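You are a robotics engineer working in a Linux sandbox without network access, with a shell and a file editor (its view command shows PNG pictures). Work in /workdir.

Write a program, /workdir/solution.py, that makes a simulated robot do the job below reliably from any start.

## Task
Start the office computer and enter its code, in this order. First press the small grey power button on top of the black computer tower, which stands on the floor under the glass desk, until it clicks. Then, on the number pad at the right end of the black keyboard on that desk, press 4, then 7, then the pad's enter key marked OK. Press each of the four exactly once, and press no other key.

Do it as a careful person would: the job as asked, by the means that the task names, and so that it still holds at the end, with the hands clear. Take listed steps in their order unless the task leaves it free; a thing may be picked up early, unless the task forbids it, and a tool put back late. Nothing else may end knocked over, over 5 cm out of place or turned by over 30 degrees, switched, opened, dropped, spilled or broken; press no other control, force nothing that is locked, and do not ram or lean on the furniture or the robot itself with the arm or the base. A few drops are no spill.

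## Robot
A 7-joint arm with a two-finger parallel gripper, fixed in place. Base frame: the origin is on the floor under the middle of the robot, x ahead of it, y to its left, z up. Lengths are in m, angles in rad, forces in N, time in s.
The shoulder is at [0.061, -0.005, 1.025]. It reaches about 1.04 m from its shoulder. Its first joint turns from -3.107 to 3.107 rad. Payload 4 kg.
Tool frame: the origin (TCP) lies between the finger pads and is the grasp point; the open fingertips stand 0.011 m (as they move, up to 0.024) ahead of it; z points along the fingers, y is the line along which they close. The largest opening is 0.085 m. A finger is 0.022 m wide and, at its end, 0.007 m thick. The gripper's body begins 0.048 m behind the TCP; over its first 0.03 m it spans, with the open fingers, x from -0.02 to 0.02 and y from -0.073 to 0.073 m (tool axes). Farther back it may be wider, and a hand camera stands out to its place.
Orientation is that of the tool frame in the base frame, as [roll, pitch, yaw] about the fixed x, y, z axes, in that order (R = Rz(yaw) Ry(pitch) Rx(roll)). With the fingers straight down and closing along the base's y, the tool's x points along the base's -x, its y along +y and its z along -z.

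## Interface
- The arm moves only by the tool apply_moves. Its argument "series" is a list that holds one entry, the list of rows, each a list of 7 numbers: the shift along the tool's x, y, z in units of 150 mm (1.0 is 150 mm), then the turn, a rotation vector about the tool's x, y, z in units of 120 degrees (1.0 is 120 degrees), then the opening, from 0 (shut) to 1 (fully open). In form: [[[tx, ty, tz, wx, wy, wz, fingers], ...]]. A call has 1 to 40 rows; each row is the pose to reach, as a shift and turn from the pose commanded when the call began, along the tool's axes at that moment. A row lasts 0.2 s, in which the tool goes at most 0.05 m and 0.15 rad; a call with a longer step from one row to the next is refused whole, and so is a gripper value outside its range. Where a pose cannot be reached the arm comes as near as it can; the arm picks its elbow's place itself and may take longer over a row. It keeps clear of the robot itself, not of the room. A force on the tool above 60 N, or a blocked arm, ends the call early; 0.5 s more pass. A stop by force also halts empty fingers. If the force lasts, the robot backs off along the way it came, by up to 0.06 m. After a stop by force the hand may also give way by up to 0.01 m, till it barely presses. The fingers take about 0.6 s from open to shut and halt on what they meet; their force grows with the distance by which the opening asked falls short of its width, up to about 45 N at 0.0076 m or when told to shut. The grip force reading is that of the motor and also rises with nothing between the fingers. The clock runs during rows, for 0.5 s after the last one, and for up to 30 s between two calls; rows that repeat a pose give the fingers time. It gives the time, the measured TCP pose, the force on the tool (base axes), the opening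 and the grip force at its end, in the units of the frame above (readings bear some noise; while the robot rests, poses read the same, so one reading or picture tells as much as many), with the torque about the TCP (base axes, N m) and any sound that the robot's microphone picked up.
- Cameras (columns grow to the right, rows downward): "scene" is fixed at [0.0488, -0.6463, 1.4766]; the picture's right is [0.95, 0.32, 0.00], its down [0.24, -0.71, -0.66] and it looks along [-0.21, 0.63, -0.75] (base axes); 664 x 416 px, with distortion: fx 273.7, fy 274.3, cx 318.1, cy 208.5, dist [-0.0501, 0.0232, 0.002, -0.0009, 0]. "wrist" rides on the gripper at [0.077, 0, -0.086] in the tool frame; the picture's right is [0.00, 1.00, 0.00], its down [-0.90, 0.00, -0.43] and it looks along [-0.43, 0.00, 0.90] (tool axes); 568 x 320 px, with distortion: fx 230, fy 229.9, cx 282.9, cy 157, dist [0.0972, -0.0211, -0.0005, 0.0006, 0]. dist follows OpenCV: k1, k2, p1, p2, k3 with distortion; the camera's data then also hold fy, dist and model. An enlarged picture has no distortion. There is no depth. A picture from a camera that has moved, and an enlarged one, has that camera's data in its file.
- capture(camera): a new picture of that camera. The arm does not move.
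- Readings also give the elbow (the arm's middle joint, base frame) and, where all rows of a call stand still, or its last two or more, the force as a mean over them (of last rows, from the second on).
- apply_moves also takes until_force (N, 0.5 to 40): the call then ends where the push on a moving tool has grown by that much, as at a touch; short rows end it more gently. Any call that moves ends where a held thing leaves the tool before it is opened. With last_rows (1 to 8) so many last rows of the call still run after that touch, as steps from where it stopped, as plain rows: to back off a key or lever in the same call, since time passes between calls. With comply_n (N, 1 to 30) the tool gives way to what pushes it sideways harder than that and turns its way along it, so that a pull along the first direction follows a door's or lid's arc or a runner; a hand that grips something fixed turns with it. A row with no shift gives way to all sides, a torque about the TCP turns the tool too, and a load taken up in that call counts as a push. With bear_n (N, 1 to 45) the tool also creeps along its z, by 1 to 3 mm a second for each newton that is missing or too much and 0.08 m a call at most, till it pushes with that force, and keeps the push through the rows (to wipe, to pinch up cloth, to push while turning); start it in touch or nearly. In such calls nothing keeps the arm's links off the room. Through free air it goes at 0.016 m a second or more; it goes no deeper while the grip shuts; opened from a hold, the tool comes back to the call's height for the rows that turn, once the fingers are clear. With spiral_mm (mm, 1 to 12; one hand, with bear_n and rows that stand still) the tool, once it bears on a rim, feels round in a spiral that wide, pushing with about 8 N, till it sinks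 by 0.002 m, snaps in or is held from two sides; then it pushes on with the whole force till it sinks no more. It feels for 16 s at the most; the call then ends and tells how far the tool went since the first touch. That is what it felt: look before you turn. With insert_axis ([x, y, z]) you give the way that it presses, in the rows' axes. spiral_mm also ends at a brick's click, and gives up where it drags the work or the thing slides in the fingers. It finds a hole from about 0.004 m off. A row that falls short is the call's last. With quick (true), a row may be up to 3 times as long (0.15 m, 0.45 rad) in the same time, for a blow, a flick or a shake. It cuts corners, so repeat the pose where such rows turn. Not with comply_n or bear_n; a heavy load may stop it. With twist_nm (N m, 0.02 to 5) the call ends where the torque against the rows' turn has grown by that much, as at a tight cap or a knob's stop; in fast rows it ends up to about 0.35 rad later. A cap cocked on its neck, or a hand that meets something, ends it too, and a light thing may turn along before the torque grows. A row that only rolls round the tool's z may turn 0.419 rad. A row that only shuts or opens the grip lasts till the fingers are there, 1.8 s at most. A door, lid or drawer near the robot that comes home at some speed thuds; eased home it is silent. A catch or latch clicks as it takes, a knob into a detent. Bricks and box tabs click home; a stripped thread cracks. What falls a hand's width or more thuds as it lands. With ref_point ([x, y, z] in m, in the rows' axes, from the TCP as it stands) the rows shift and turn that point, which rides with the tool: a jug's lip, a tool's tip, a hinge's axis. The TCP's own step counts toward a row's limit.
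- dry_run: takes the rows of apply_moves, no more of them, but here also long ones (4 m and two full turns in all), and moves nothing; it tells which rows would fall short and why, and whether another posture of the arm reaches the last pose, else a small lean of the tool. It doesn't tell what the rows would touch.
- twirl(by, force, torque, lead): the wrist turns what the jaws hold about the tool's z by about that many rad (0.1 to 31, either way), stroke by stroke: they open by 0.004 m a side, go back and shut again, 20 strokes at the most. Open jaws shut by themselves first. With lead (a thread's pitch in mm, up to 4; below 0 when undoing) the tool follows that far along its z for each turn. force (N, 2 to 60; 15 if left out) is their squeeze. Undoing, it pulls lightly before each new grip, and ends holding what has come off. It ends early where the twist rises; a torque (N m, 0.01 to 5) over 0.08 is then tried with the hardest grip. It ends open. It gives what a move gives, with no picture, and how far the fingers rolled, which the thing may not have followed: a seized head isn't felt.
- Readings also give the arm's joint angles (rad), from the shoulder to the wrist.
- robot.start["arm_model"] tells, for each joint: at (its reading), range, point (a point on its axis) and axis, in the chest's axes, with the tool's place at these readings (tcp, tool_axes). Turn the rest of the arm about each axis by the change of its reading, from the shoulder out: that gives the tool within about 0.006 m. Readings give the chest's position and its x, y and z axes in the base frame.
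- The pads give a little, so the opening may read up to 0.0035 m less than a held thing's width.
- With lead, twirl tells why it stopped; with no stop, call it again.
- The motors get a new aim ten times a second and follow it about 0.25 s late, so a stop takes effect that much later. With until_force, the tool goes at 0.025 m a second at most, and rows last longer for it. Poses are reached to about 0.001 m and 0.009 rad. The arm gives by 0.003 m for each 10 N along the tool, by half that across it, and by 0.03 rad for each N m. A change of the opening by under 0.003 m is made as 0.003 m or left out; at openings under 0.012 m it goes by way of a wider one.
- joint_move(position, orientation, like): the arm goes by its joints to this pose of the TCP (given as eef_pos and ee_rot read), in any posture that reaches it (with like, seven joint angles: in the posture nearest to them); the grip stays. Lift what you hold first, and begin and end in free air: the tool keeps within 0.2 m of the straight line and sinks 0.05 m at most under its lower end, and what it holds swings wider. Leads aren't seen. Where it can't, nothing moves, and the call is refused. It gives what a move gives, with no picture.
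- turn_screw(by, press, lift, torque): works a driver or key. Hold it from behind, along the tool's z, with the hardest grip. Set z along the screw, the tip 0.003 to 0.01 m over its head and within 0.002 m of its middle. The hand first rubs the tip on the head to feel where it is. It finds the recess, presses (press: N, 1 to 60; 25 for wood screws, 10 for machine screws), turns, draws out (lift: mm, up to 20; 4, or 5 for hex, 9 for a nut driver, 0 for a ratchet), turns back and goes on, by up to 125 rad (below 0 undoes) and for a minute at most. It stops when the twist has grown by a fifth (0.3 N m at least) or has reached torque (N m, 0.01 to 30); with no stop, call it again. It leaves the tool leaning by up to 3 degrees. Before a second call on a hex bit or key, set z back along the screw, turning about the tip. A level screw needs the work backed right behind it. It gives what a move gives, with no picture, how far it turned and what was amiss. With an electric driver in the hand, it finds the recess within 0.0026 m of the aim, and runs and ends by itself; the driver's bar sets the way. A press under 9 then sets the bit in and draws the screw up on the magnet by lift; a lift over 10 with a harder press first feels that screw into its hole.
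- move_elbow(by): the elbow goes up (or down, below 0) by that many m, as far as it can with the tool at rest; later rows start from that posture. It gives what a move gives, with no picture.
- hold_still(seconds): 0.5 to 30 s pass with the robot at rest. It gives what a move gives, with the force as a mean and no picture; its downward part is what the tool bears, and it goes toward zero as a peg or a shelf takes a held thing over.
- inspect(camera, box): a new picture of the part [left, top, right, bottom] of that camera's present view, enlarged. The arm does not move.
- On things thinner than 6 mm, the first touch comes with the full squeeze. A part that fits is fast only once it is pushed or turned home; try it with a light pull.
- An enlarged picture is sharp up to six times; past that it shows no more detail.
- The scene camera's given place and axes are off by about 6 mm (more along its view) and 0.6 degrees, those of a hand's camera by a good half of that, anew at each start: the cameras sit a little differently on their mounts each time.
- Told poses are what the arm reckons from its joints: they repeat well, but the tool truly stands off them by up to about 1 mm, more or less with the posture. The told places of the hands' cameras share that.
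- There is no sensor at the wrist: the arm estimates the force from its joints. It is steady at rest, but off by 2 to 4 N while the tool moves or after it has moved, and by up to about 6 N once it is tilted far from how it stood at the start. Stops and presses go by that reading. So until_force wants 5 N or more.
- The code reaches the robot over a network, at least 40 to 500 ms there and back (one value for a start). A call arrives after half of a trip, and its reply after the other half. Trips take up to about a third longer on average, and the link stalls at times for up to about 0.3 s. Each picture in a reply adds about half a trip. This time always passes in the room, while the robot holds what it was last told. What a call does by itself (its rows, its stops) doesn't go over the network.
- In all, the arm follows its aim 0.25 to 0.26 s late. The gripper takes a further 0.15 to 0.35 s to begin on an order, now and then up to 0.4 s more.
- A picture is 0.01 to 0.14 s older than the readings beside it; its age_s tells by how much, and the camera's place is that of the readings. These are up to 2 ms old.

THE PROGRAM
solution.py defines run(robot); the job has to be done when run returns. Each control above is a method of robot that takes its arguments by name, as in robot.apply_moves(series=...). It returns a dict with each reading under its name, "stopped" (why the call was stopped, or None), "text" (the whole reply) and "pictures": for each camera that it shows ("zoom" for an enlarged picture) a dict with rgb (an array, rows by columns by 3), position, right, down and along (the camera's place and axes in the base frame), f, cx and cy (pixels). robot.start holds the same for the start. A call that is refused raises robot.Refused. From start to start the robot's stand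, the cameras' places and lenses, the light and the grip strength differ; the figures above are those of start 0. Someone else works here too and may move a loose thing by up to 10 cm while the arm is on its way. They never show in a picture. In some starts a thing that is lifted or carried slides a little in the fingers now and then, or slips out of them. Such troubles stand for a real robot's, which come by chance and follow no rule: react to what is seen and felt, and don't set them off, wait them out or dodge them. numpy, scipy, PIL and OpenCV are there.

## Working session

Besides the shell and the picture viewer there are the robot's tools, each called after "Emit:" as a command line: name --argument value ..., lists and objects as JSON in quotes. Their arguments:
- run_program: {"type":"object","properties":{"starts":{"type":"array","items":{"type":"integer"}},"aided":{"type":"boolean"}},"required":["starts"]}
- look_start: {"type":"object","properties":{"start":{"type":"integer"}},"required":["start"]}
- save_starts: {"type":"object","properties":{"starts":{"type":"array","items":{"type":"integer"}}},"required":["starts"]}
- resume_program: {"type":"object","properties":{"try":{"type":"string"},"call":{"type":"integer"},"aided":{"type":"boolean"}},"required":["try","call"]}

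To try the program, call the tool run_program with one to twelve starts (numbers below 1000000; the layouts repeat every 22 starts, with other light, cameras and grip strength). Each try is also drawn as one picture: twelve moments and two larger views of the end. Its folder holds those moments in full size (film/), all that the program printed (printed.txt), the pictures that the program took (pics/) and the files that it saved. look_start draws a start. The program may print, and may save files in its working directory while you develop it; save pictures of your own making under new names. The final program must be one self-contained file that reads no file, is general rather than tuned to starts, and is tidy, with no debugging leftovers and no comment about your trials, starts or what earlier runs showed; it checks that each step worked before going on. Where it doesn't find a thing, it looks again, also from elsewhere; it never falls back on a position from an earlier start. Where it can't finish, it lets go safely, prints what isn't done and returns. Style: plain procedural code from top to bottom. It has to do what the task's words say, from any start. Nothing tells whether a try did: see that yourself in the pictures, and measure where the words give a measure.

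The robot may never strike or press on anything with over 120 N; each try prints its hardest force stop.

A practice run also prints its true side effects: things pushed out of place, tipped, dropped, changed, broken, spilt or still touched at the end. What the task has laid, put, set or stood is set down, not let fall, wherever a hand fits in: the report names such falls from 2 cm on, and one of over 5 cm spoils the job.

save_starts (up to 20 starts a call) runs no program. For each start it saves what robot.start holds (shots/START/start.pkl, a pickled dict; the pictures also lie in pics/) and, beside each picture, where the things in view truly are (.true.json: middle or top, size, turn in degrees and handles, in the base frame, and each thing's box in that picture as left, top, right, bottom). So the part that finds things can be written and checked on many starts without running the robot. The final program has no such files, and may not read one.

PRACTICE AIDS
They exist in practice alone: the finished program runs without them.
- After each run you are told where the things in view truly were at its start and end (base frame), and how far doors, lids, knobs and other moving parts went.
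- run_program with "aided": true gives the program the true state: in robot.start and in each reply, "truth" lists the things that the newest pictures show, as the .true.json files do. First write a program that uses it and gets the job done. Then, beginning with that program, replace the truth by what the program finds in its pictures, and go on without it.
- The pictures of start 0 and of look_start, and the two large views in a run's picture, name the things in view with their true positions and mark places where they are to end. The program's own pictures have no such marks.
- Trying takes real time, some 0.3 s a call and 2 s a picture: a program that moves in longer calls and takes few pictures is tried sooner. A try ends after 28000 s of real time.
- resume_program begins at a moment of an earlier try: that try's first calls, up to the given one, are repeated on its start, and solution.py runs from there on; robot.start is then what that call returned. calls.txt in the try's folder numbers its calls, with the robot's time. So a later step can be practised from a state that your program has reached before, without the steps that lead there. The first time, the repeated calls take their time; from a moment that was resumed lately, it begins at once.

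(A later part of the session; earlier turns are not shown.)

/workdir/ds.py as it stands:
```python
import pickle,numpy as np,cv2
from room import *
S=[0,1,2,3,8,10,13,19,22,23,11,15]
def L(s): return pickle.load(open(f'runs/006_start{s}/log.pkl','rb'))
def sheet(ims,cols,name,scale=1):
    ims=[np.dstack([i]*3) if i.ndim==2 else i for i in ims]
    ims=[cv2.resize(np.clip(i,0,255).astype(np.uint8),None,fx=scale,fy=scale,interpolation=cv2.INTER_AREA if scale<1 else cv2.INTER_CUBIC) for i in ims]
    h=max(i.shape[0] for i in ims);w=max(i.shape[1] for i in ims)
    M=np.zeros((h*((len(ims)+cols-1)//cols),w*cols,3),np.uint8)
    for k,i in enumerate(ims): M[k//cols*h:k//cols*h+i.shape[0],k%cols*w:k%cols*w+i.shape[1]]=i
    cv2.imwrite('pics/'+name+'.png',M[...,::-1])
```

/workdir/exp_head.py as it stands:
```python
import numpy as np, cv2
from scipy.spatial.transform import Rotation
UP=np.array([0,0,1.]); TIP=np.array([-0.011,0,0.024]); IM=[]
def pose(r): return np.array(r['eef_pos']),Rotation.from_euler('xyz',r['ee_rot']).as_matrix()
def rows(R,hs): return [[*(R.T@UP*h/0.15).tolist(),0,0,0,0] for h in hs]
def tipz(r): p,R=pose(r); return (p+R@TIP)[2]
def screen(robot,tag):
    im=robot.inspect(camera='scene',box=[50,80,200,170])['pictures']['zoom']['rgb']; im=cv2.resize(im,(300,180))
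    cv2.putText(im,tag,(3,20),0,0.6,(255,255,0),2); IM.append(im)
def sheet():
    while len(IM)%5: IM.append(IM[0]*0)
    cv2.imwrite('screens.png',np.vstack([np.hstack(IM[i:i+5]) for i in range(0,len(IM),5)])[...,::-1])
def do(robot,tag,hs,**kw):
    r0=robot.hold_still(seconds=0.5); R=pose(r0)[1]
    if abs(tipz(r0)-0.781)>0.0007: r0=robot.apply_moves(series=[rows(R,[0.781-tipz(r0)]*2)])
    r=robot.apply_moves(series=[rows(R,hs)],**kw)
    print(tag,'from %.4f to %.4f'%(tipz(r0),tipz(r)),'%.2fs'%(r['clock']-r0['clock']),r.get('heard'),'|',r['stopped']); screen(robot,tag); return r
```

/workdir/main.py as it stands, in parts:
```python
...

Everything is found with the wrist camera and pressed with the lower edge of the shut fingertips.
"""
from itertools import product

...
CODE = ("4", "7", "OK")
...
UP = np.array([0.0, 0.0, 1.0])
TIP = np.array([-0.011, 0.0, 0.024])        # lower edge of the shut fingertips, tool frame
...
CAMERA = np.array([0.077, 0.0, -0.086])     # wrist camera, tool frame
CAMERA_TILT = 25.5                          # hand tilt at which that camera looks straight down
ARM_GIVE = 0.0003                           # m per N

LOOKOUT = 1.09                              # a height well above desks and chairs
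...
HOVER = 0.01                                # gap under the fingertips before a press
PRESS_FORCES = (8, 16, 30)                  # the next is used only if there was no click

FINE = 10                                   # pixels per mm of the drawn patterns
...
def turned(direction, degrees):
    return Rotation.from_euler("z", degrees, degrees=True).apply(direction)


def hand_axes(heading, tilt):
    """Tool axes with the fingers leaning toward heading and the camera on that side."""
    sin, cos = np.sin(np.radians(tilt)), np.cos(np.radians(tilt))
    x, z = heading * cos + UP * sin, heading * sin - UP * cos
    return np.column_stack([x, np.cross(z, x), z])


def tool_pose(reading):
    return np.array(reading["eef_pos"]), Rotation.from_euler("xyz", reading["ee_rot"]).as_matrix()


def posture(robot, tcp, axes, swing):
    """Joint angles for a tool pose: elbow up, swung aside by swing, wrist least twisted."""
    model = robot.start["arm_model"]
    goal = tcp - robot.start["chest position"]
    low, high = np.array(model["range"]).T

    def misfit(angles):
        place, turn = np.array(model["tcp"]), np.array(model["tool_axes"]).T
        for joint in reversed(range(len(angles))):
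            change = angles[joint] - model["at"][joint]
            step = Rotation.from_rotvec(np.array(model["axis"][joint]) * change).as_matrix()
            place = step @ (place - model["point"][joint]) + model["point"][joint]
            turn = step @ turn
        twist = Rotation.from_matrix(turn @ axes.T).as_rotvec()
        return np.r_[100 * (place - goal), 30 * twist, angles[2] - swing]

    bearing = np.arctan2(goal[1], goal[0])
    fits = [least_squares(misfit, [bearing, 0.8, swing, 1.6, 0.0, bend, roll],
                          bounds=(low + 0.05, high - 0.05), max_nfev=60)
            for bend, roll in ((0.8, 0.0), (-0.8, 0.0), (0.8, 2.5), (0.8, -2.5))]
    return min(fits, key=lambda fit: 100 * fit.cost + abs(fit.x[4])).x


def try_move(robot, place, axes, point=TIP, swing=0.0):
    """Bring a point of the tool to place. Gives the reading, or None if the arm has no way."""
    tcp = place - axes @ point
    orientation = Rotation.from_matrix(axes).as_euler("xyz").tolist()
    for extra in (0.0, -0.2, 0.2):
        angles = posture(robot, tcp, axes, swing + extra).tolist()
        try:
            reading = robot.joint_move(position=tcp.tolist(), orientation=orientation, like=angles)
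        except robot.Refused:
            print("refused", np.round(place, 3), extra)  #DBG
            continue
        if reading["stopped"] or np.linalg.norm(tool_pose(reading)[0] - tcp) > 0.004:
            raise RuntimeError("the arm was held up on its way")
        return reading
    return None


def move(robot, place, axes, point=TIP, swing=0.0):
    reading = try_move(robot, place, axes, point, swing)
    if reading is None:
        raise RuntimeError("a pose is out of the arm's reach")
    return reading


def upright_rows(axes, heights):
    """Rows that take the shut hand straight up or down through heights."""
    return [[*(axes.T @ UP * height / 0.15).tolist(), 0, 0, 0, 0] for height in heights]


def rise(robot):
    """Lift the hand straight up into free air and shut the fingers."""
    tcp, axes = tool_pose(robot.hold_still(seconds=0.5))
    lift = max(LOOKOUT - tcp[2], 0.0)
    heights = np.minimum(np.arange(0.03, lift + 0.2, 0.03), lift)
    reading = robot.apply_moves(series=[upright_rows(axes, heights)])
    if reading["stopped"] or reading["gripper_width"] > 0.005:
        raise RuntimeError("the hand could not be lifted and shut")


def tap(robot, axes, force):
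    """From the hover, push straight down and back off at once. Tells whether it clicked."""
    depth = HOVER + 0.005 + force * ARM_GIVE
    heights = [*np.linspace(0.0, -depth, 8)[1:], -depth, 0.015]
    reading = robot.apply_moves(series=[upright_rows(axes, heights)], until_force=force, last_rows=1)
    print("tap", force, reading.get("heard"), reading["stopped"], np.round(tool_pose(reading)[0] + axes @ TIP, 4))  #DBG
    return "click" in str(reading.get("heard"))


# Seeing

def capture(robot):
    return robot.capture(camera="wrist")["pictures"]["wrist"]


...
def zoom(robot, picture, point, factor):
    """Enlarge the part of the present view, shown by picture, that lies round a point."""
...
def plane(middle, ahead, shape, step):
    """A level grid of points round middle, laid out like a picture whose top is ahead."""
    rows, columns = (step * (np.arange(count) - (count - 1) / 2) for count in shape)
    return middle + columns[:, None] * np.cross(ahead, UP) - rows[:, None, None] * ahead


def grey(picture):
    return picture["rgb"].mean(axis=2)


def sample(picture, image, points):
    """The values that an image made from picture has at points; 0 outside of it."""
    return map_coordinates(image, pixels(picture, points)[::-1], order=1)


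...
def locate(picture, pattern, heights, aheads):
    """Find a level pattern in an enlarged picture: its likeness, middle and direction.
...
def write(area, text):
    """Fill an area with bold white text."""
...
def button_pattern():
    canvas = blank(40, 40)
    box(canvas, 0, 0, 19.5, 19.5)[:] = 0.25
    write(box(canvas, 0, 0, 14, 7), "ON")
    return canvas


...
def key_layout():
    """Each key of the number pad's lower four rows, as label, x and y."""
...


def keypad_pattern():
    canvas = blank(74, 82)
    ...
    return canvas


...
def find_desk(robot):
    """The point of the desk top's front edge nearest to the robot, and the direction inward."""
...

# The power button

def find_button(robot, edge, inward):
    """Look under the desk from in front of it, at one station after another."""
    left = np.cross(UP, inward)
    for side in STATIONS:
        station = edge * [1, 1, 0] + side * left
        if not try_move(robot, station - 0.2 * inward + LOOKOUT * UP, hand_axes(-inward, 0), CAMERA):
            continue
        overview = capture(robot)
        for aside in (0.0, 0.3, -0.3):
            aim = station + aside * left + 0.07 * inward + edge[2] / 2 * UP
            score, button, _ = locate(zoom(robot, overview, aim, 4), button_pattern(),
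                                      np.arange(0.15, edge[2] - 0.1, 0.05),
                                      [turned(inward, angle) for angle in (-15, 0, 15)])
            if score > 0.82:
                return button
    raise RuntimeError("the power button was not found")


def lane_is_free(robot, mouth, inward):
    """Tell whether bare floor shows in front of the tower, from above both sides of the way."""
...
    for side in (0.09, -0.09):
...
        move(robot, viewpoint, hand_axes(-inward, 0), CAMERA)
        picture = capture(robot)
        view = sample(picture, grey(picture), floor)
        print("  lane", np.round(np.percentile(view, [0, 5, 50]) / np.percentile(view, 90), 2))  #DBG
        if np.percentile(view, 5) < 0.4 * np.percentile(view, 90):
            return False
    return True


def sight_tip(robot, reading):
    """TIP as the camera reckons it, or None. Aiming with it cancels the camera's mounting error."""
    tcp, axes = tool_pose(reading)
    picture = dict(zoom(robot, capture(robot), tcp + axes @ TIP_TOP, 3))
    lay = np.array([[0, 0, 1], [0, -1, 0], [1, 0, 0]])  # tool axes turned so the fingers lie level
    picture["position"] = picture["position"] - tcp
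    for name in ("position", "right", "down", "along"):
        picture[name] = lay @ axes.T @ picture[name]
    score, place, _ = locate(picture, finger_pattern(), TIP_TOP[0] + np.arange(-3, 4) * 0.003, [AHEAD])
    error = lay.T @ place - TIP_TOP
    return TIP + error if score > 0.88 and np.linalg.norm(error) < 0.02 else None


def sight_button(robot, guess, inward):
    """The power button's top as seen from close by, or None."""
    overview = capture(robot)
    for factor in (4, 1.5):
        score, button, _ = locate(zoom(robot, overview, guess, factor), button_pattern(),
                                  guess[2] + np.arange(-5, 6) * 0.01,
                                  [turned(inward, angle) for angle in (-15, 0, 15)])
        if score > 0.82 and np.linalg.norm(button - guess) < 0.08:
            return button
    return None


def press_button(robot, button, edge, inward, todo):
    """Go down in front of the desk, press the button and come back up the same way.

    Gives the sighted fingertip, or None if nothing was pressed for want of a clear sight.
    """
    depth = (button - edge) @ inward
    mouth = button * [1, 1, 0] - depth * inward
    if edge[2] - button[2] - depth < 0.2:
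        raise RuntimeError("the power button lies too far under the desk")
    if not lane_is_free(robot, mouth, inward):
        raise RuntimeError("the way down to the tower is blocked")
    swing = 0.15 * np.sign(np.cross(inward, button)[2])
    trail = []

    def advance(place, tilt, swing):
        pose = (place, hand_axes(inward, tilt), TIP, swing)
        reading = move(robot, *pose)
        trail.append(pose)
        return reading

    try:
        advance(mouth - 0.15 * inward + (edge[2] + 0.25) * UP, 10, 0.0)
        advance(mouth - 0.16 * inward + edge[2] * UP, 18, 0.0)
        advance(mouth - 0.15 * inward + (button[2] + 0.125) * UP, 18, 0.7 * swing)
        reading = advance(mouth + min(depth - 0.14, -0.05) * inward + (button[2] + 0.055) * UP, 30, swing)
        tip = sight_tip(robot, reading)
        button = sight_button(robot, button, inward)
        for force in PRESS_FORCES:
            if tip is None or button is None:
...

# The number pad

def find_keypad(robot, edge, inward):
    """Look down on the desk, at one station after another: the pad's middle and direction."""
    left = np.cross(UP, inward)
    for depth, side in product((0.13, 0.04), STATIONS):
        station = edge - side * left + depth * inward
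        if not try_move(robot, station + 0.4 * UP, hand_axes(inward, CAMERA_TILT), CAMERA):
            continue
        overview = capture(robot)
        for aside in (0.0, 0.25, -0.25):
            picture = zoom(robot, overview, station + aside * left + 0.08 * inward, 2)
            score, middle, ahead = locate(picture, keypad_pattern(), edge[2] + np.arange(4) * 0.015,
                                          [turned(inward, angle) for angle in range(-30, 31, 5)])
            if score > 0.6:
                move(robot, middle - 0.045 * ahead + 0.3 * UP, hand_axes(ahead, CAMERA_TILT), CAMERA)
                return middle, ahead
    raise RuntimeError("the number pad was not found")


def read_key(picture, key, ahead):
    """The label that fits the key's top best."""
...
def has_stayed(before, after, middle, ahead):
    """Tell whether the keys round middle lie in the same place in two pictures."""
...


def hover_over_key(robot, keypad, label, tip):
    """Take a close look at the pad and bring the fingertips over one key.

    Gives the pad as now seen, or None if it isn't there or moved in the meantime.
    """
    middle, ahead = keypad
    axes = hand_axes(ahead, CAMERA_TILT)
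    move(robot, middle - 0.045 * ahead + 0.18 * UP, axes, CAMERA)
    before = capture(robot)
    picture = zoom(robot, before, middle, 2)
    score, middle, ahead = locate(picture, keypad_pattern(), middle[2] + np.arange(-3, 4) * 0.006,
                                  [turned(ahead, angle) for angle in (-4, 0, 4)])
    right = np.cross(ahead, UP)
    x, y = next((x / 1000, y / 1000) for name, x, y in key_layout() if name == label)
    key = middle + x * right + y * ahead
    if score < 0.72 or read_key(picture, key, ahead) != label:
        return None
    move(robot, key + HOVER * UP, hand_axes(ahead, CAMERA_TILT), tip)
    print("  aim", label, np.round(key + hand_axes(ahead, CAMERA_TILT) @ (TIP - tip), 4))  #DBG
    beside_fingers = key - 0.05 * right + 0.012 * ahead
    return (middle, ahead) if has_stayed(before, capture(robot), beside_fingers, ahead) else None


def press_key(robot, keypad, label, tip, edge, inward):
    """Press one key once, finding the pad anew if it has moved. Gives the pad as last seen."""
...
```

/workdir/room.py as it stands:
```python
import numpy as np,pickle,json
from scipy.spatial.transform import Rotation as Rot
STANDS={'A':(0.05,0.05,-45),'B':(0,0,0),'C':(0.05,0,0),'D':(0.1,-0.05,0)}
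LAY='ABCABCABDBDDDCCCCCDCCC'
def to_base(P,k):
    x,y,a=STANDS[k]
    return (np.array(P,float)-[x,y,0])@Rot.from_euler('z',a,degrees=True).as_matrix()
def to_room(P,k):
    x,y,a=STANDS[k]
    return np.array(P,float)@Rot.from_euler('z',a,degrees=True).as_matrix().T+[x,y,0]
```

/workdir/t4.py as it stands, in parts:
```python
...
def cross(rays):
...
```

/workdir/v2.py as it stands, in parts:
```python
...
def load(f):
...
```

Emit:
resume_program --try "008_start13" --call 83 --aided true

```text
start 13: the program ran to its end; ended at 209 s after 60 calls; force stops 0; side effects: none; picture: runs/010_start13/film.png
truly, at the start (base frame, m): computer power key middle [0.59, 0.29, 0.373], slid to -0.0 (shut 0.0, open 0.002); keypad four key middle [0.679, -0.318, 0.768], slid to -0.0 (shut 0.0, open 0.002); keypad seven key middle [0.699, -0.318, 0.768], slid to -0.0 (shut 0.0, open 0.002); keypad enter key middle [0.657, -0.374, 0.768], slid to -0.0 (shut 0.0, open 0.002); keyboard middle [0.691, -0.168, 0.76], turned -91.0 degrees; number row seven key middle [0.724, -0.096, 0.768], slid to -0.0 (shut 0.0, open 0.002); number row six key middle [0.724, -0.077, 0.768], slid to -0.0 (shut 0.0, open 0.002); number row eight key middle [0.723, -0.115, 0.768], slid to -0.0 (shut 0.0, open 0.002); wide return key middle [0.681, -0.215, 0.768], slid to -0.0 (shut 0.0, open 0.002); number row five key middle [0.724, -0.059, 0.768], slid to -0.0 (shut 0.0, open 0.002); number row nine key middle [0.723, -0.133, 0.768], slid to -0.0 (shut 0.0, open 0.002); number row four key middle [0.725, -0.04, 0.768], slid to -0.0 (shut 0.0, open 0.002); number row zero key middle [0.723, -0.152, 0.768], slid to -0.0 (shut 0.0, open 0.002); number row three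 key middle [0.725, -0.021, 0.768], slid to -0.0 (shut 0.0, open 0.002); number row two key middle [0.725, -0.003, 0.768], slid to -0.0 (shut 0.0, open 0.002); number row one key middle [0.726, 0.016, 0.768], slid to -0.0 (shut 0.0, open 0.002)
truly, at the end (base frame, m): computer power key middle [0.59, 0.29, 0.373], slid to -0.0 (shut 0.0, open 0.002); keypad seven key middle [0.699, -0.318, 0.768], slid to -0.0 (shut 0.0, open 0.002); keypad enter key middle [0.657, -0.374, 0.768], slid to -0.0 (shut 0.0, open 0.002); keypad five key middle [0.678, -0.337, 0.768], slid to -0.0 (shut 0.0, open 0.002); keypad two key middle [0.658, -0.336, 0.768], slid to -0.0 (shut 0.0, open 0.002); keypad eight key middle [0.699, -0.337, 0.768], slid to -0.0 (shut 0.0, open 0.002); keypad six key middle [0.678, -0.355, 0.768], slid to -0.0 (shut 0.0, open 0.002); keypad zero key middle [0.638, -0.317, 0.768], slid to -0.0 (shut 0.0, open 0.002); keypad three key middle [0.658, -0.355, 0.768], slid to -0.0 (shut 0.0, open 0.002); keypad nine key middle [0.699, -0.356, 0.768], slid to -0.0 (shut 0.0, open 0.002); wide return key middle [0.681, -0.215, 0.768], slid to -0.0 (shut 0.0, open 0.002); keyboard middle [0.691, -0.168, 0.76], turned -91.0 degrees; number row zero key middle [0.723, -0.152, 0.768], slid to -0.0 (shut 0.0, open 0.002); number row nine key middle [0.723, -0.134, 0.768], slid to -0.0 (shut 0.0, open 0.002); computer mouse middle [0.765, -0.502, 0.77], turned 172.0 degrees; receipt form middle [0.841, -0.19, 0.808], its own corners [[0.922, -0.103, 0.833], [0.781, -0.088, 0.783], [0.761, -0.277, 0.783], [0.902, -0.292, 0.833]], 97% lying open
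truly, parts that move: computer power key slides from 0 (shut) to 2 (open) mm: -0 at the start, -0 to -0 on the way, -0 at the end; keypad four key slides from 0 (shut) to 2 (open) mm: -0 at the start, -0 to -0 on the way, -0 at the end; keypad seven key slides from 0 (shut) to 2 (open) mm: -0 at the start, -0 to -0 on the way, -0 at the end; keypad enter key slides from 0 (shut) to 2 (open) mm: -0 at the start, -0 to -0 on the way, -0 at the end; number row seven key slides from 0 (shut) to 2 (open) mm: -0 at the start, -0 to -0 on the way, -0 at the end; number row six key slides from 0 (shut) to 2 (open) mm: -0 at the start, -0 to -0 on the way, -0 at the end; number row eight key slides from 0 (shut) to 2 (open) mm: -0 at the start, -0 to -0 on the way, -0 at the end; wide return key slides from 0 (shut) to 2 (open) mm: -0 at the start, -0 to -0 on the way, -0 at the end
7 dwell2 from 0.7813 to 0.7811 2.20s click | None
4 dwell3 from 0.7814 to 0.7807 2.40s click | None
7 dwell4 from 0.7811 to 0.7813 2.70s click | None
4 dwell5 from 0.7809 to 0.7803 2.80s click | None
7 dwell6 from 0.7813 to 0.7810 3.00s click | None
4 dwell10 from 0.7813 to 0.7810 3.70s click | None
7 d12 from 0.7812 to 0.7812 1.50s None | None
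4 d13 from 0.7810 to 0.7813 1.60s click | None
7 d14 from 0.7809 to 0.7806 1.50s click | None
4 d15 from 0.7809 to 0.7812 1.60s click | None
7 d19 from 0.7809 to 0.7806 1.60s click | None
4 d23 from 0.7810 to 0.7806 1.50s click | None
7 d12+1 from 0.7810 to 0.7811 1.80s None | None
4 d13+1 from 0.7807 to 0.7808 1.70s click | None
7 d14+1 from 0.7812 to 0.7807 1.80s click | None
```

View /workdir/runs/010_start13/screens.png

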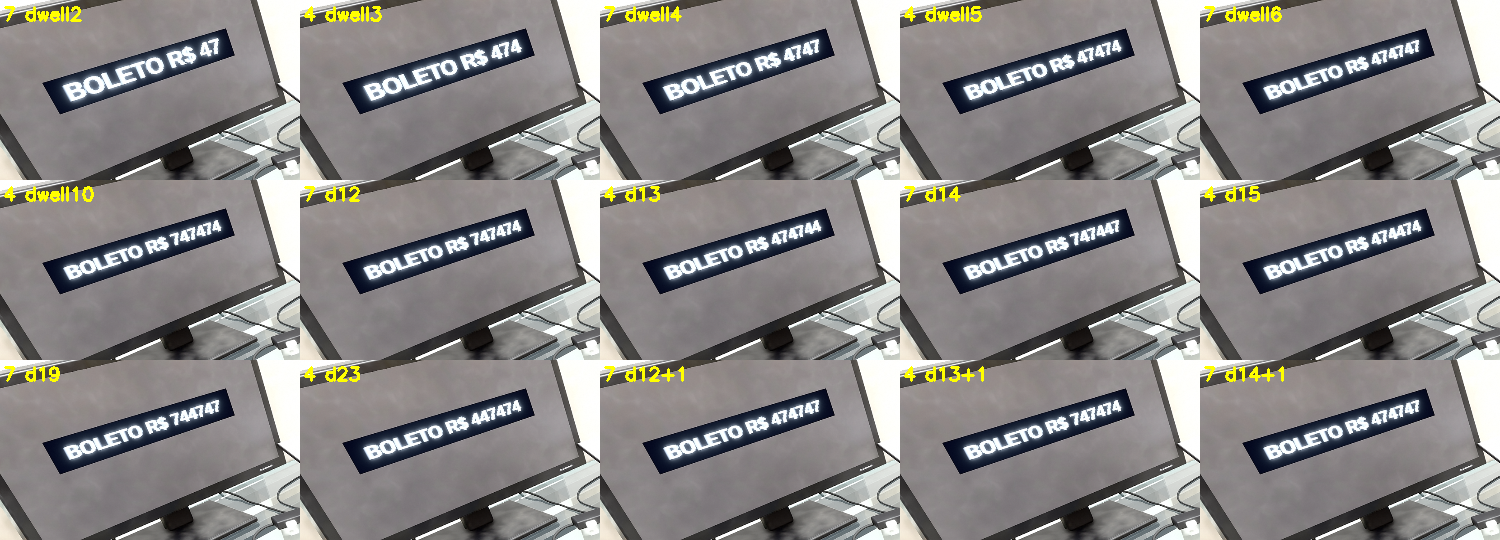

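```bash
cd /workdir; cat exp_head.py - > solution.py <<'E'
def run(robot):
    R=pose(robot.start)[1]
    def step(hs):
        r=robot.apply_moves(series=[rows(R,hs)]); print('  %.4f'%tipz(r),r['clock'],r['ft_force'],r.get('heard'),r['stopped'])
    step([-0.004,-0.008,-0.012,-0.0155])
    for k in range(4):
        screen(robot,'held %d'%(k*4)); r=robot.hold_still(seconds=4); print(r.get('heard'))
    step([0.0155,0.0155]); screen(robot,'released')
    if tipz(robot.start)>0.6:
        for n,first in enumerate((0.0115,0.012,0.0125,0.012,0.0155)):
            robot.apply_moves(series=[[[*(R.T@[0.0205*(-1)**(n+1),0,0]/0.15).tolist(),0,0,0,0]]*2]); print('key',n)
            step([-0.004,-0.008,-first])
            for k in range(3): step([-0.0025])
            step([first+0.0075]*2); screen(robot,'%s from %.1f'%('47'[n%2],first*1000))
    sheet()
E
```

```text
(no output)
```

Emit:
resume_program --try "008_start13" --call 83 --aided true

```text
start 13: the program ran to its end; ended at 195 s after 46 calls; force stops 0; side effects: none; picture: runs/011_start13/film.png
truly, at the start (base frame, m): computer power key middle [0.59, 0.29, 0.373], slid to -0.0 (shut 0.0, open 0.002); keypad four key middle [0.679, -0.318, 0.768], slid to -0.0 (shut 0.0, open 0.002); keypad seven key middle [0.699, -0.318, 0.768], slid to -0.0 (shut 0.0, open 0.002); keypad enter key middle [0.657, -0.374, 0.768], slid to -0.0 (shut 0.0, open 0.002); keyboard middle [0.691, -0.168, 0.76], turned -91.0 degrees; number row seven key middle [0.724, -0.096, 0.768], slid to -0.0 (shut 0.0, open 0.002); number row six key middle [0.724, -0.077, 0.768], slid to -0.0 (shut 0.0, open 0.002); number row eight key middle [0.723, -0.115, 0.768], slid to -0.0 (shut 0.0, open 0.002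); wide return key middle [0.681, -0.215, 0.768], slid to -0.0 (shut 0.0, open 0.002); number row five key middle [0.724, -0.059, 0.768], slid to -0.0 (shut 0.0, open 0.002); number row nine key middle [0.723, -0.133, 0.768], slid to -0.0 (shut 0.0, open 0.002); number row four key middle [0.725, -0.04, 0.768], slid to -0.0 (shut 0.0, open 0.002); number row zero key middle [0.723, -0.152, 0.768], slid to -0.0 (shut 0.0, open 0.002); number row three key middle [0.725, -0.021, 0.768], slid to -0.0 (shut 0.0, open 0.002); number row two key middle [0.725, -0.003, 0.768], slid to -0.0 (shut 0.0, open 0.002); number row one key middle [0.726, 0.016, 0.768], slid to -0.0 (shut 0.0, open 0.002)
truly, at the end (base frame, m): computer power key middle [0.59, 0.29, 0.373], slid to -0.0 (shut 0.0, open 0.002); keypad seven key middle [0.699, -0.318, 0.768], slid to -0.0 (shut 0.0, open 0.002); keypad enter key middle [0.657, -0.374, 0.768], slid to -0.0 (shut 0.0, open 0.002); keypad five key middle [0.679, -0.337, 0.768], slid to -0.0 (shut 0.0, open 0.002); keypad two key middle [0.658, -0.336, 0.768], slid to -0.0 (shut 0.0, open 0.002); keypad eight key middle [0.699, -0.337, 0.768], slid to -0.0 (shut 0.0, open 0.002); keypad six key middle [0.678, -0.355, 0.768], slid to -0.0 (shut 0.0, open 0.002); keypad zero key middle [0.638, -0.317, 0.768], slid to -0.0 (shut 0.0, open 0.002); keypad three key middle [0.658, -0.355, 0.768], slid to -0.0 (shut 0.0, open 0.002); keypad nine key middle [0.699, -0.356, 0.768], slid to -0.0 (shut 0.0, open 0.002); wide return key middle [0.681, -0.215, 0.768], slid to -0.0 (shut 0.0, open 0.002); keyboard middle [0.691, -0.168, 0.76], turned -91.0 degrees; number row zero key middle [0.723, -0.152, 0.768], slid to -0.0 (shut 0.0, open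 0.002); number row nine key middle [0.723, -0.134, 0.768], slid to -0.0 (shut 0.0, open 0.002); computer mouse middle [0.765, -0.502, 0.77], turned 172.0 degrees; payment slip middle [0.593, -0.498, 0.75], its own corners [[0.504, -0.402, 0.75], [0.504, -0.594, 0.751], [0.682, -0.594, 0.75], [0.682, -0.402, 0.75]], 100% lying open
truly, parts that move: computer power key slides from 0 (shut) to 2 (open) mm: -0 at the start, -0 to -0 on the way, -0 at the end; keypad four key slides from 0 (shut) to 2 (open) mm: -0 at the start, -0 to 2 on the way, -0 at the end; keypad seven key slides from 0 (shut) to 2 (open) mm: -0 at the start, -0 to 2 on the way, -0 at the end; keypad enter key slides from 0 (shut) to 2 (open) mm: -0 at the start, -0 to -0 on the way, -0 at the end; number row seven key slides from 0 (shut) to 2 (open) mm: -0 at the start, -0 to -0 on the way, -0 at the end; number row six key slides from 0 (shut) to 2 (open) mm: -0 at the start, -0 to -0 on the way, -0 at the end; number row eight key slides from 0 (shut) to 2 (open) mm: -0 at the start, -0 to -0 on the way, -0 at the end; wide return key slides from 0 (shut) to 2 (open) mm: -0 at the start, -0 to -0 on the way, -0 at the end
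  0.7694 147.6 [-1.3, 2.2, 5.6] click None
None
None
None
None
  0.7806 167.3 [0.7, 1.9, 0.3] None None
key 0
  0.7707 169.7 [2.6, 0.8, 2.0] click None
  0.7695 170.4 [1.6, 0.9, 3.4] None None
  0.7693 171.2 [-1.3, 1.6, 7.7] None None
  0.7692 171.9 [-2.5, 2.2, 10.4] None None
  0.7805 172.9 [1.8, 1.9, -0.9] None None
key 1
  0.7705 175.1 [-0.3, 1.4, 2.8] click None
  0.7694 175.8 [-1.3, 2.1, 4.5] None None
  0.7693 176.6 [-2.5, 2.8, 6.9] None None
  0.7692 177.3 [-4.4, 3.6, 10.5] None None
  0.7812 178.4 [1.6, 1.6, 0.0] None None
key 2
  0.7693 180.6 [-0.8, 1.8, 3.6] click None
  0.7691 181.4 [-2.5, 2.6, 7.2] None None
  0.7690 182.1 [-3.6, 3.3, 10.0] None None
  0.7690 182.9 [-4.8, 4.0, 12.6] None None
  0.7802 183.8 [0.2, 0.7, -0.9] None None
key 3
  0.7708 186.0 [-0.5, 2.2, 2.3] click None
  0.7694 186.8 [-1.9, 1.5, 4.8] None None
  0.7693 187.5 [-3.6, 2.5, 8.3] None None
  0.7692 188.3 [-5.0, 3.0, 11.0] None None
  0.7805 189.2 [0.4, 1.1, -0.1] None None
key 4
  0.7694 191.4 [-0.8, 1.3, 5.1] click None
  0.7692 192.2 [-2.7, 2.4, 9.3] None None
  0.7691 192.9 [-3.9, 3.0, 12.1] None None
  0.7691 193.7 [-5.6, 3.8, 15.8] None None
  0.7799 194.6 [0.8, 0.8, 0.7] None None
```

Emit:
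resume_program --try "008_start13" --call 27 --aided true

```text
start 13: the program ran to its end; ended at 79 s after 11 calls; force stops 0; side effects: none; picture: runs/012_start13/film.png
truly, at the start (base frame, m): computer power key middle [0.59, 0.29, 0.373], slid to -0.0 (shut 0.0, open 0.002); keypad four key middle [0.679, -0.318, 0.768], slid to -0.0 (shut 0.0, open 0.002); keypad seven key middle [0.699, -0.318, 0.768], slid to -0.0 (shut 0.0, open 0.002); keypad enter key middle [0.657, -0.374, 0.768], slid to -0.0 (shut 0.0, open 0.002); keyboard middle [0.691, -0.168, 0.76], turned -91.0 degrees; number row seven key middle [0.724, -0.096, 0.768], slid to -0.0 (shut 0.0, open 0.002); number row six key middle [0.724, -0.077, 0.768], slid to -0.0 (shut 0.0, open 0.002); number row eight key middle [0.723, -0.115, 0.768], slid to -0.0 (shut 0.0, open 0.002); wide return key middle [0.681, -0.215, 0.768], slid to -0.0 (shut 0.0, open 0.002); number row five key middle [0.724, -0.059, 0.768], slid to -0.0 (shut 0.0, open 0.002); number row nine key middle [0.723, -0.133, 0.768], slid to -0.0 (shut 0.0, open 0.002); number row four key middle [0.725, -0.04, 0.768], slid to -0.0 (shut 0.0, open 0.002); number row zero key middle [0.723, -0.152, 0.768], slid to -0.0 (shut 0.0, open 0.002); number row three key middle [0.725, -0.021, 0.768], slid to -0.0 (shut 0.0, open 0.002); number row two key middle [0.725, -0.003, 0.768], slid to -0.0 (shut 0.0, open 0.002); number row one key middle [0.726, 0.016, 0.768], slid to -0.0 (shut 0.0, open 0.002)
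truly, at the end (base frame, m): desktop computer middle [0.729, 0.29, 0.185], turned -90.0 degrees; desk chair fifth castor middle [0.556, 0.168, 0.04], turned to 0.0 degrees (shut 0.0, open 360.0); desk chair seat middle [0.547, -0.09, 0.531], turned to 0.0 degrees (shut 0.0, open 360.0); desk chair fifth castor wheel middle [0.552, 0.169, 0.025], turned to -0.0 degrees (shut 0.0, open 360.0)
truly, parts that move: computer power key slides from 0 (shut) to 2 (open) mm: -0 at the start, -0 to 2 on the way, -0 at the end; keypad four key slides from 0 (shut) to 2 (open) mm: -0 at the start, -0 to -0 on the way, -0 at the end; keypad seven key slides from 0 (shut) to 2 (open) mm: -0 at the start, -0 to -0 on the way, -0 at the end; keypad enter key slides from 0 (shut) to 2 (open) mm: -0 at the start, -0 to -0 on the way, -0 at the end; number row seven key slides from 0 (shut) to 2 (open) mm: -0 at the start, -0 to -0 on the way, -0 at the end; number row six key slides from 0 (shut) to 2 (open) mm: -0 at the start, -0 to -0 on the way, -0 at the end; number row eight key slides from 0 (shut) to 2 (open) mm: -0 at the start, -0 to -0 on the way, -0 at the end; wide return key slides from 0 (shut) to 2 (open) mm: -0 at the start, -0 to -0 on the way, -0 at the end
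  0.3730 59.6 [-2.3, -1.4, 11.2] click None
None
None
None
None
  0.3832 79.1 [1.7, 1.9, -0.4] None None
```

View /workdir/runs/011_start13/screens.png

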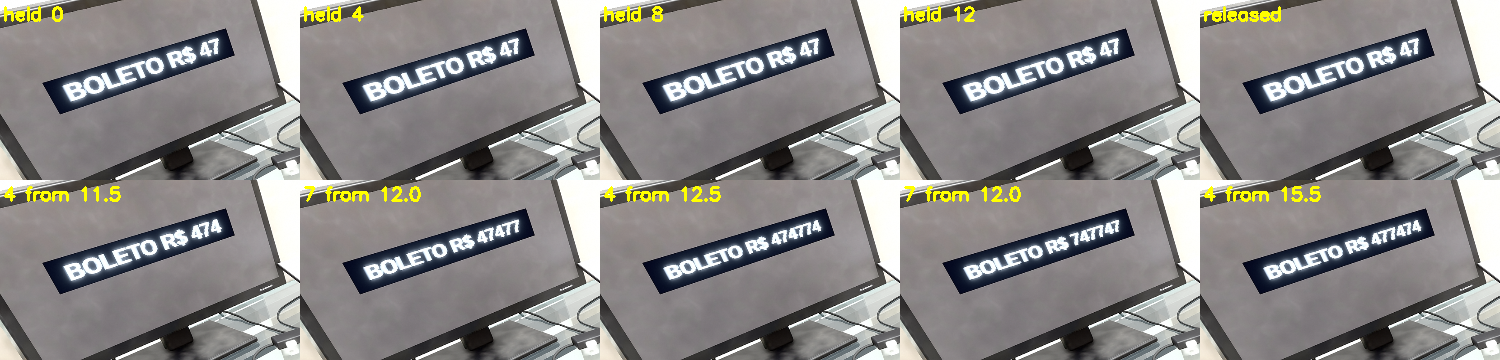

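View /workdir/runs/012_start13/screens.png

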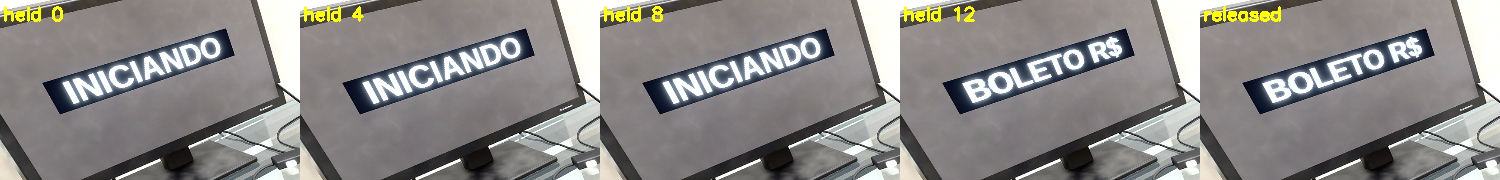

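```bash
cd /workdir; cat > t10.py <<'E'
from ds import *
src=''.join(l for l in open('main.py') if '#DBG' not in l); exec(src)
def change(before, after):
    x, y = np.meshgrid(np.arange(-0.9, 0.9, 0.004), np.arange(-0.55, 0.1, 0.004))
    rays = before["along"] + x[..., None] * before["right"] + y[..., None] * before["down"]
    then, now = (sample(p, cv2.GaussianBlur(grey(p), (0, 0), 1.0), before["position"] + 0.5 * rays) for p in (before, after))
    return np.abs(now-then)
ims=[]
for s in (1,3,13,8):
    d=pickle.load(open(f'runs/008_start{s}/log.pkl','rb')); ks=['ready','4','7','OK']
    for a,b in zip(ks,ks[1:]):
        c=change(d[a],d[b]); ims.append(c*2)
        m=c.copy(); m[15:70,60:250]=0
        print(s,b,[int((c>t).sum()) for t in (30,40,60)],'elsewhere',[int((m>t).sum()) for t in (30,40,60)],np.round(1000*(d[a]['position']-d[b]['position']),1),np.round(np.linalg.norm(d[a]['along']-d[b]['along']),4))
sheet(ims,3,'a',1)
E
python t10.py
```

```text
1 4 [1947, 1695, 1219] elsewhere [66, 50, 9] [ 0.   1.  -0.3] 0.0063
1 7 [1727, 1454, 1036] elsewhere [36, 6, 0] [ 0.4 -0.8  1.1] 0.0019
1 OK [2349, 1803, 1384] elsewhere [330, 19, 0] [ 0.2  0.3 -0.5] 0.0049
3 4 [1751, 1433, 1023] elsewhere [101, 26, 0] [-0.3  0.6  0.2] 0.0055
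3 7 [1639, 1393, 1020] elsewhere [47, 31, 8] [-0.3 -0.6 -0.3] 0.0083
3 OK [1715, 1492, 1124] elsewhere [0, 0, 0] [ 0.6 -0.3 -0.7] 0.0037
13 4 [1732, 1454, 1036] elsewhere [0, 0, 0] [ 0.5 -1.   0. ] 0.0046
13 7 [1688, 1368, 954] elsewhere [51, 9, 0] [-0.4 -0.2 -0.8] 0.0043
13 OK [1761, 1489, 1053] elsewhere [16, 3, 0] [-0.1  0.7  0.4] 0.0042
8 4 [1782, 1515, 1147] elsewhere [12, 10, 6] [-0.6 -0.3 -0.4] 0.0025
8 7 [1583, 1365, 1010] elsewhere [2, 0, 0] [ 0.3 -0.8 -0.4] 0.0047
8 OK [1806, 1596, 1191] elsewhere [13, 12, 6] [-0.1 -0.2  0.1] 0.0033
```

View /workdir/pics/a.png

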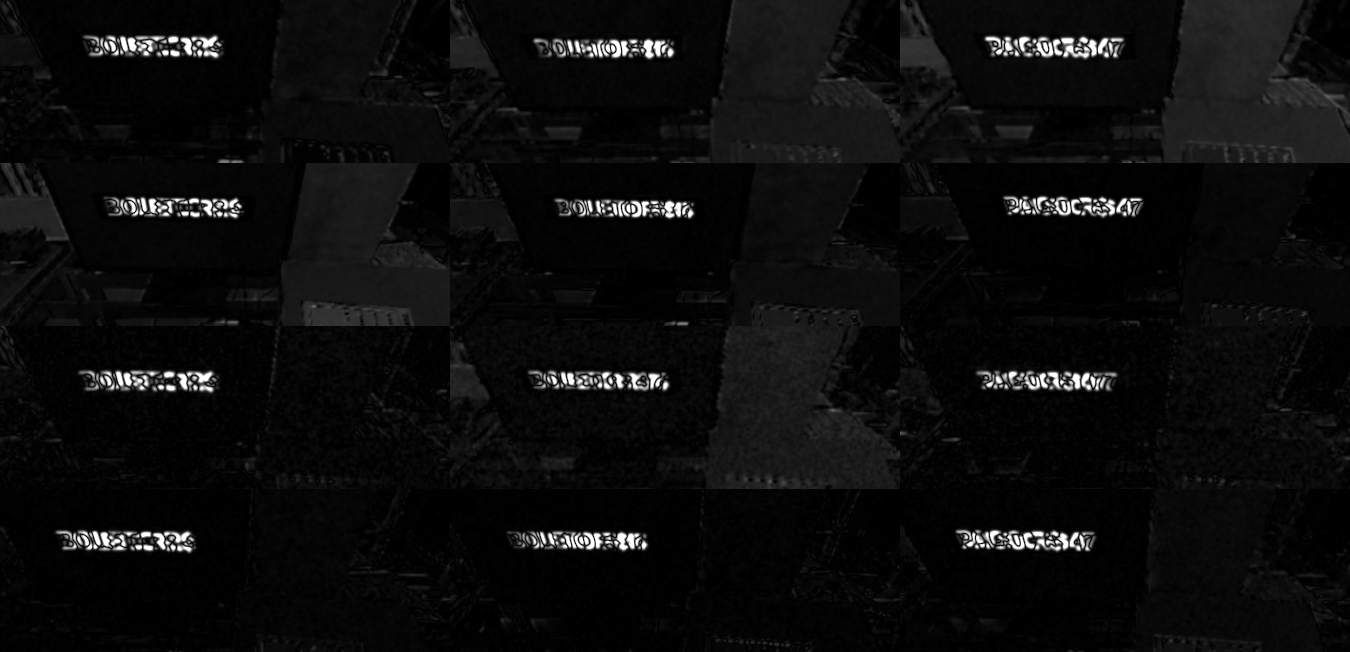

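```bash
cd /workdir; python - <<'E'
s=open('main.py').read()
def rep(a,b):
    global s
    assert s.count(a)==1,(s.count(a),a)
    s=s.replace(a,b)
def cut(a,b,new):
    global s
    i=s.index(a); j=s.index(b,i) if b else len(s)
    s=s[:i]+new+s[j:]
rep('''Everything is found with the wrist camera and pressed with the lower edge of the shut fingertips.
''','''Everything is found with the wrist camera and pressed with the lower edge of the shut fingertips.
After each press the monitor has to show a change before the next one follows.
''')
rep('ARM_GIVE = 0.0003                           # m per N\n','')
rep('''PRESS_FORCES = (8, 16, 30)                  # the next is used only if there was no click
''','''STROKE = 0.009                              # key travel plus the arm's give under a firm press
BOOT_TIME = 20                              # s left to the computer once its screen is lit
TRIES = 3
''')
rep('> 0.004:\n            raise','> 0.005:\n            raise')
cut('def tap(','# Seeing','''def push(robot, axes):
    """From the hover, push straight down and back off. Tells whether it clicked.

    The stroke goes well past the switching point and is deepened without easing off,
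    so that a key cannot switch twice.
    """
    for depth in (HOVER + STROKE, 0.004, 0.004):
        reading = robot.apply_moves(series=[upright_rows(axes, -depth * np.arange(1, 5) / 4)])
        print("push", reading.get("heard"), reading["ft_force"], np.round(tool_pose(reading)[0] + axes @ TIP, 4))  #DBG
        clicked = "click" in str(reading.get("heard"))
        if clicked or reading["stopped"] or reading["ft_force"][2] > 25:
            break
    robot.apply_moves(series=[upright_rows(axes, [0.02, 0.04])])
    return clicked


''')
rep('''# The power button
''','''# The monitor

def look_at_screen(robot, edge, inward):
    """A picture of the back of the desk, where the monitor stands."""
    move(robot, edge + 0.08 * inward + 0.4 * UP, hand_axes(inward, 75), CAMERA)
    return capture(robot)


def press_took(before, after, clicked):
    """Tell from two pictures of the screen whether a press took; if not, it may be tried again."""
    x, y = np.meshgrid(np.arange(-0.9, 0.9, 0.004), np.arange(-0.55, 0.1, 0.004))
    rays = before["along"] + x[..., None] * before["right"] + y[..., None] * before["down"]
    points = before["position"] + 0.5 * rays
    then, now = (sample(picture, cv2.GaussianBlur(grey(picture), (0, 0), 1.0), points)
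                 for picture in (before, after))
    changed = np.count_nonzero(np.abs(now - then) > 50) > 150
    print("  screen", np.count_nonzero(np.abs(now - then) > 50))  #DBG
    if clicked and not changed:
        raise RuntimeError("there was a click, but the screen did not answer")
    return changed


# The power button
''')
cut('def lane_is_free(','def sight_tip(','''def check_lane(robot, button, edge, inward):
    """Make sure that the hand can go down in front of the desk and reach in to the button.

    Gives the point on the floor where that way passes under the desk's edge.
    """
    depth = (button - edge) @ inward
    if edge[2] - button[2] - depth < 0.2:
        raise RuntimeError("the power button lies too far under the desk")
    mouth = button * [1, 1, 0] - depth * inward
    floor = plane(mouth - 0.115 * inward, inward, (38, 36), 0.005)
    for side in (0.09, -0.09):
        viewpoint = mouth - 0.12 * inward + side * np.cross(UP, inward) + LOOKOUT * UP
        move(robot, viewpoint, hand_axes(-inward, 0), CAMERA)
        picture = capture(robot)
        darkest, brightest = np.percentile(sample(picture, grey(picture), floor), [5, 90])
        print("  lane %.2f" % (darkest / brightest))  #DBG
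        if darkest < 0.4 * brightest:
            raise RuntimeError("something hides the floor on the way down to the tower")
    return mouth


''')
cut('def sight_button(','# The number pad','''def sight_button(robot, guess, inward):
    """The power button's top as seen from close by, or None if it isn't near the guess."""
    picture = zoom(robot, capture(robot), guess, 3)
    score, button, _ = locate(picture, button_pattern(), guess[2] + np.arange(-4, 5) * 0.01,
                              [turned(inward, angle) for angle in (-15, 0, 15)])
    return button if score > 0.8 and np.linalg.norm(button - guess) < 0.04 else None


def press_button(robot, button, mouth, desk_height, inward):
    """Go down in front of the desk, press the button and come back up the same way.

    Gives the sighted fingertip and whether it clicked. Without a clear sight it doesn't press.
    """
    swing = 0.15 * np.sign(np.cross(inward, button)[2])  # elbow outward, away from the chair
    way = [(mouth - 0.15 * inward + (desk_height + 0.25) * UP, hand_axes(inward, 10), TIP, 0.0),
           (mouth - 0.16 * inward + desk_height * UP, hand_axes(inward, 18), TIP, 0.0),
           (mouth - 0.15 * inward + (button[2] + 0.125) * UP, hand_axes(inward, 18), TIP, 0.7 * swing),
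           (button - 0.14 * inward + 0.055 * UP, hand_axes(inward, 30), TIP, swing)]
    axes = hand_axes(inward, 45)
    passed = []
    try:
        for pose in way:
            reading = move(robot, *pose)
            passed.append(pose)
        tip, button = sight_tip(robot, reading), sight_button(robot, button, inward)
        if tip is None or button is None:
            return tip, False
        print("  tip", np.round(1000 * (tip - TIP), 1))  #DBG
        passed.append((button - 0.05 * inward + 0.035 * UP, axes, TIP, swing))
        move(robot, *passed[-1])
        button = sight_button(robot, button, inward)
        if button is None:
            return tip, False
        move(robot, button + HOVER * UP, axes, tip, swing)
        return tip, push(robot, axes)
    finally:
        for pose in reversed(passed):
            move(robot, *pose)


def start_computer(robot, edge, inward):
    """Press the power button once. Gives the sighted fingertip, for aiming at the keys."""
    for _ in range(TRIES):
        button = find_button(robot, edge, inward)
        mouth = check_lane(robot, button, edge, inward)
        before = look_at_screen(robot, edge, inward)
        tip, clicked = press_button(robot, button, mouth, edge[2], inward)
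        if press_took(before, look_at_screen(robot, edge, inward), clicked):
            return tip
    raise RuntimeError("the power button could not be pressed")


''')
rep('''            if score > 0.82:
                return button
    raise''','''            if score > 0.8:
                return button
    raise''')
rep('''                move(robot, middle - 0.045 * ahead + 0.3 * UP, hand_axes(ahead, CAMERA_TILT), CAMERA)
''','')
cut('def hover_over_key(',None,'''def press_key(robot, label, middle, ahead, tip):
    """Take a close look at the pad and press one key. Tells whether it clicked.

    It doesn't press if the key's label can't be read or the keyboard moves in the meantime.
    """
    axes = hand_axes(ahead, CAMERA_TILT)
    for height in (0.3, 0.18):
        move(robot, middle - 0.045 * ahead + height * UP, axes, CAMERA)
    overview = capture(robot)
    picture = zoom(robot, overview, middle, 2)
    score, middle, ahead = locate(picture, keypad_pattern(), middle[2] + np.arange(-3, 4) * 0.006,
                                  [turned(ahead, angle) for angle in (-4, 0, 4)])
    right = np.cross(ahead, UP)
    x, y = next((x, y) for name, x, y in key_layout() if name == label)
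    key = middle + (x * right + y * ahead) / 1000
    if score < 0.72 or read_key(picture, key, ahead) != label:
        return False
    move(robot, key + HOVER * UP, axes, tip)
    beside_fingers = key - 0.05 * right + 0.012 * ahead
    return has_stayed(overview, capture(robot), beside_fingers, ahead) and push(robot, axes)


def enter_key(robot, label, tip, edge, inward):
    """Press one key of the number pad once, finding the pad anew for each try."""
    for _ in range(TRIES):
        before = look_at_screen(robot, edge, inward)
        middle, ahead = find_keypad(robot, edge, inward)
        try:
            clicked = press_key(robot, label, middle, ahead, tip)
        finally:
            rise(robot)
        if press_took(before, look_at_screen(robot, edge, inward), clicked):
            return
    raise RuntimeError(f"key {label} could not be pressed")


def run(robot):
    todo = ["power button", *CODE]
    try:
        rise(robot)
        edge, inward = find_desk(robot)
        print("desk", np.round(edge, 3), np.round(inward, 3))  #DBG
        tip = start_computer(robot, edge, inward)
        todo.pop(0)
        robot.hold_still(seconds=BOOT_TIME)
        for label in CODE:
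            enter_key(robot, label, tip, edge, inward)
            todo.pop(0)
    except (RuntimeError, robot.Refused) as reason:
        print(f"Stopped: {reason}. Not done: {', '.join(todo)}.")
    else:
        print("Pressed the power button, 4, 7 and OK; the screen answered each.")
''')
open('main.py','w').write(s)
E
cp main.py solution.py; python -c "import solution"
cat > ends.py <<'E'
"""last wrist picture of each try + margins"""
import sys,glob,cv2,numpy as np
from ds import sheet
ims=[]
for d in sorted(glob.glob(f'runs/{sys.argv[1]}_start*'),key=lambda d:int(d.split('start')[1])):
    f=sorted(glob.glob(d+'/pics/*wrist.png'))[-1]
    im=cv2.imread(f)[20:130,60:360,::-1].copy(); cv2.putText(im,d.split('start')[1],(3,16),0,0.6,(255,255,0),2); ims.append(im)
sheet(ims,4,'ends',1.2)
E
```

```text
(no output)
```

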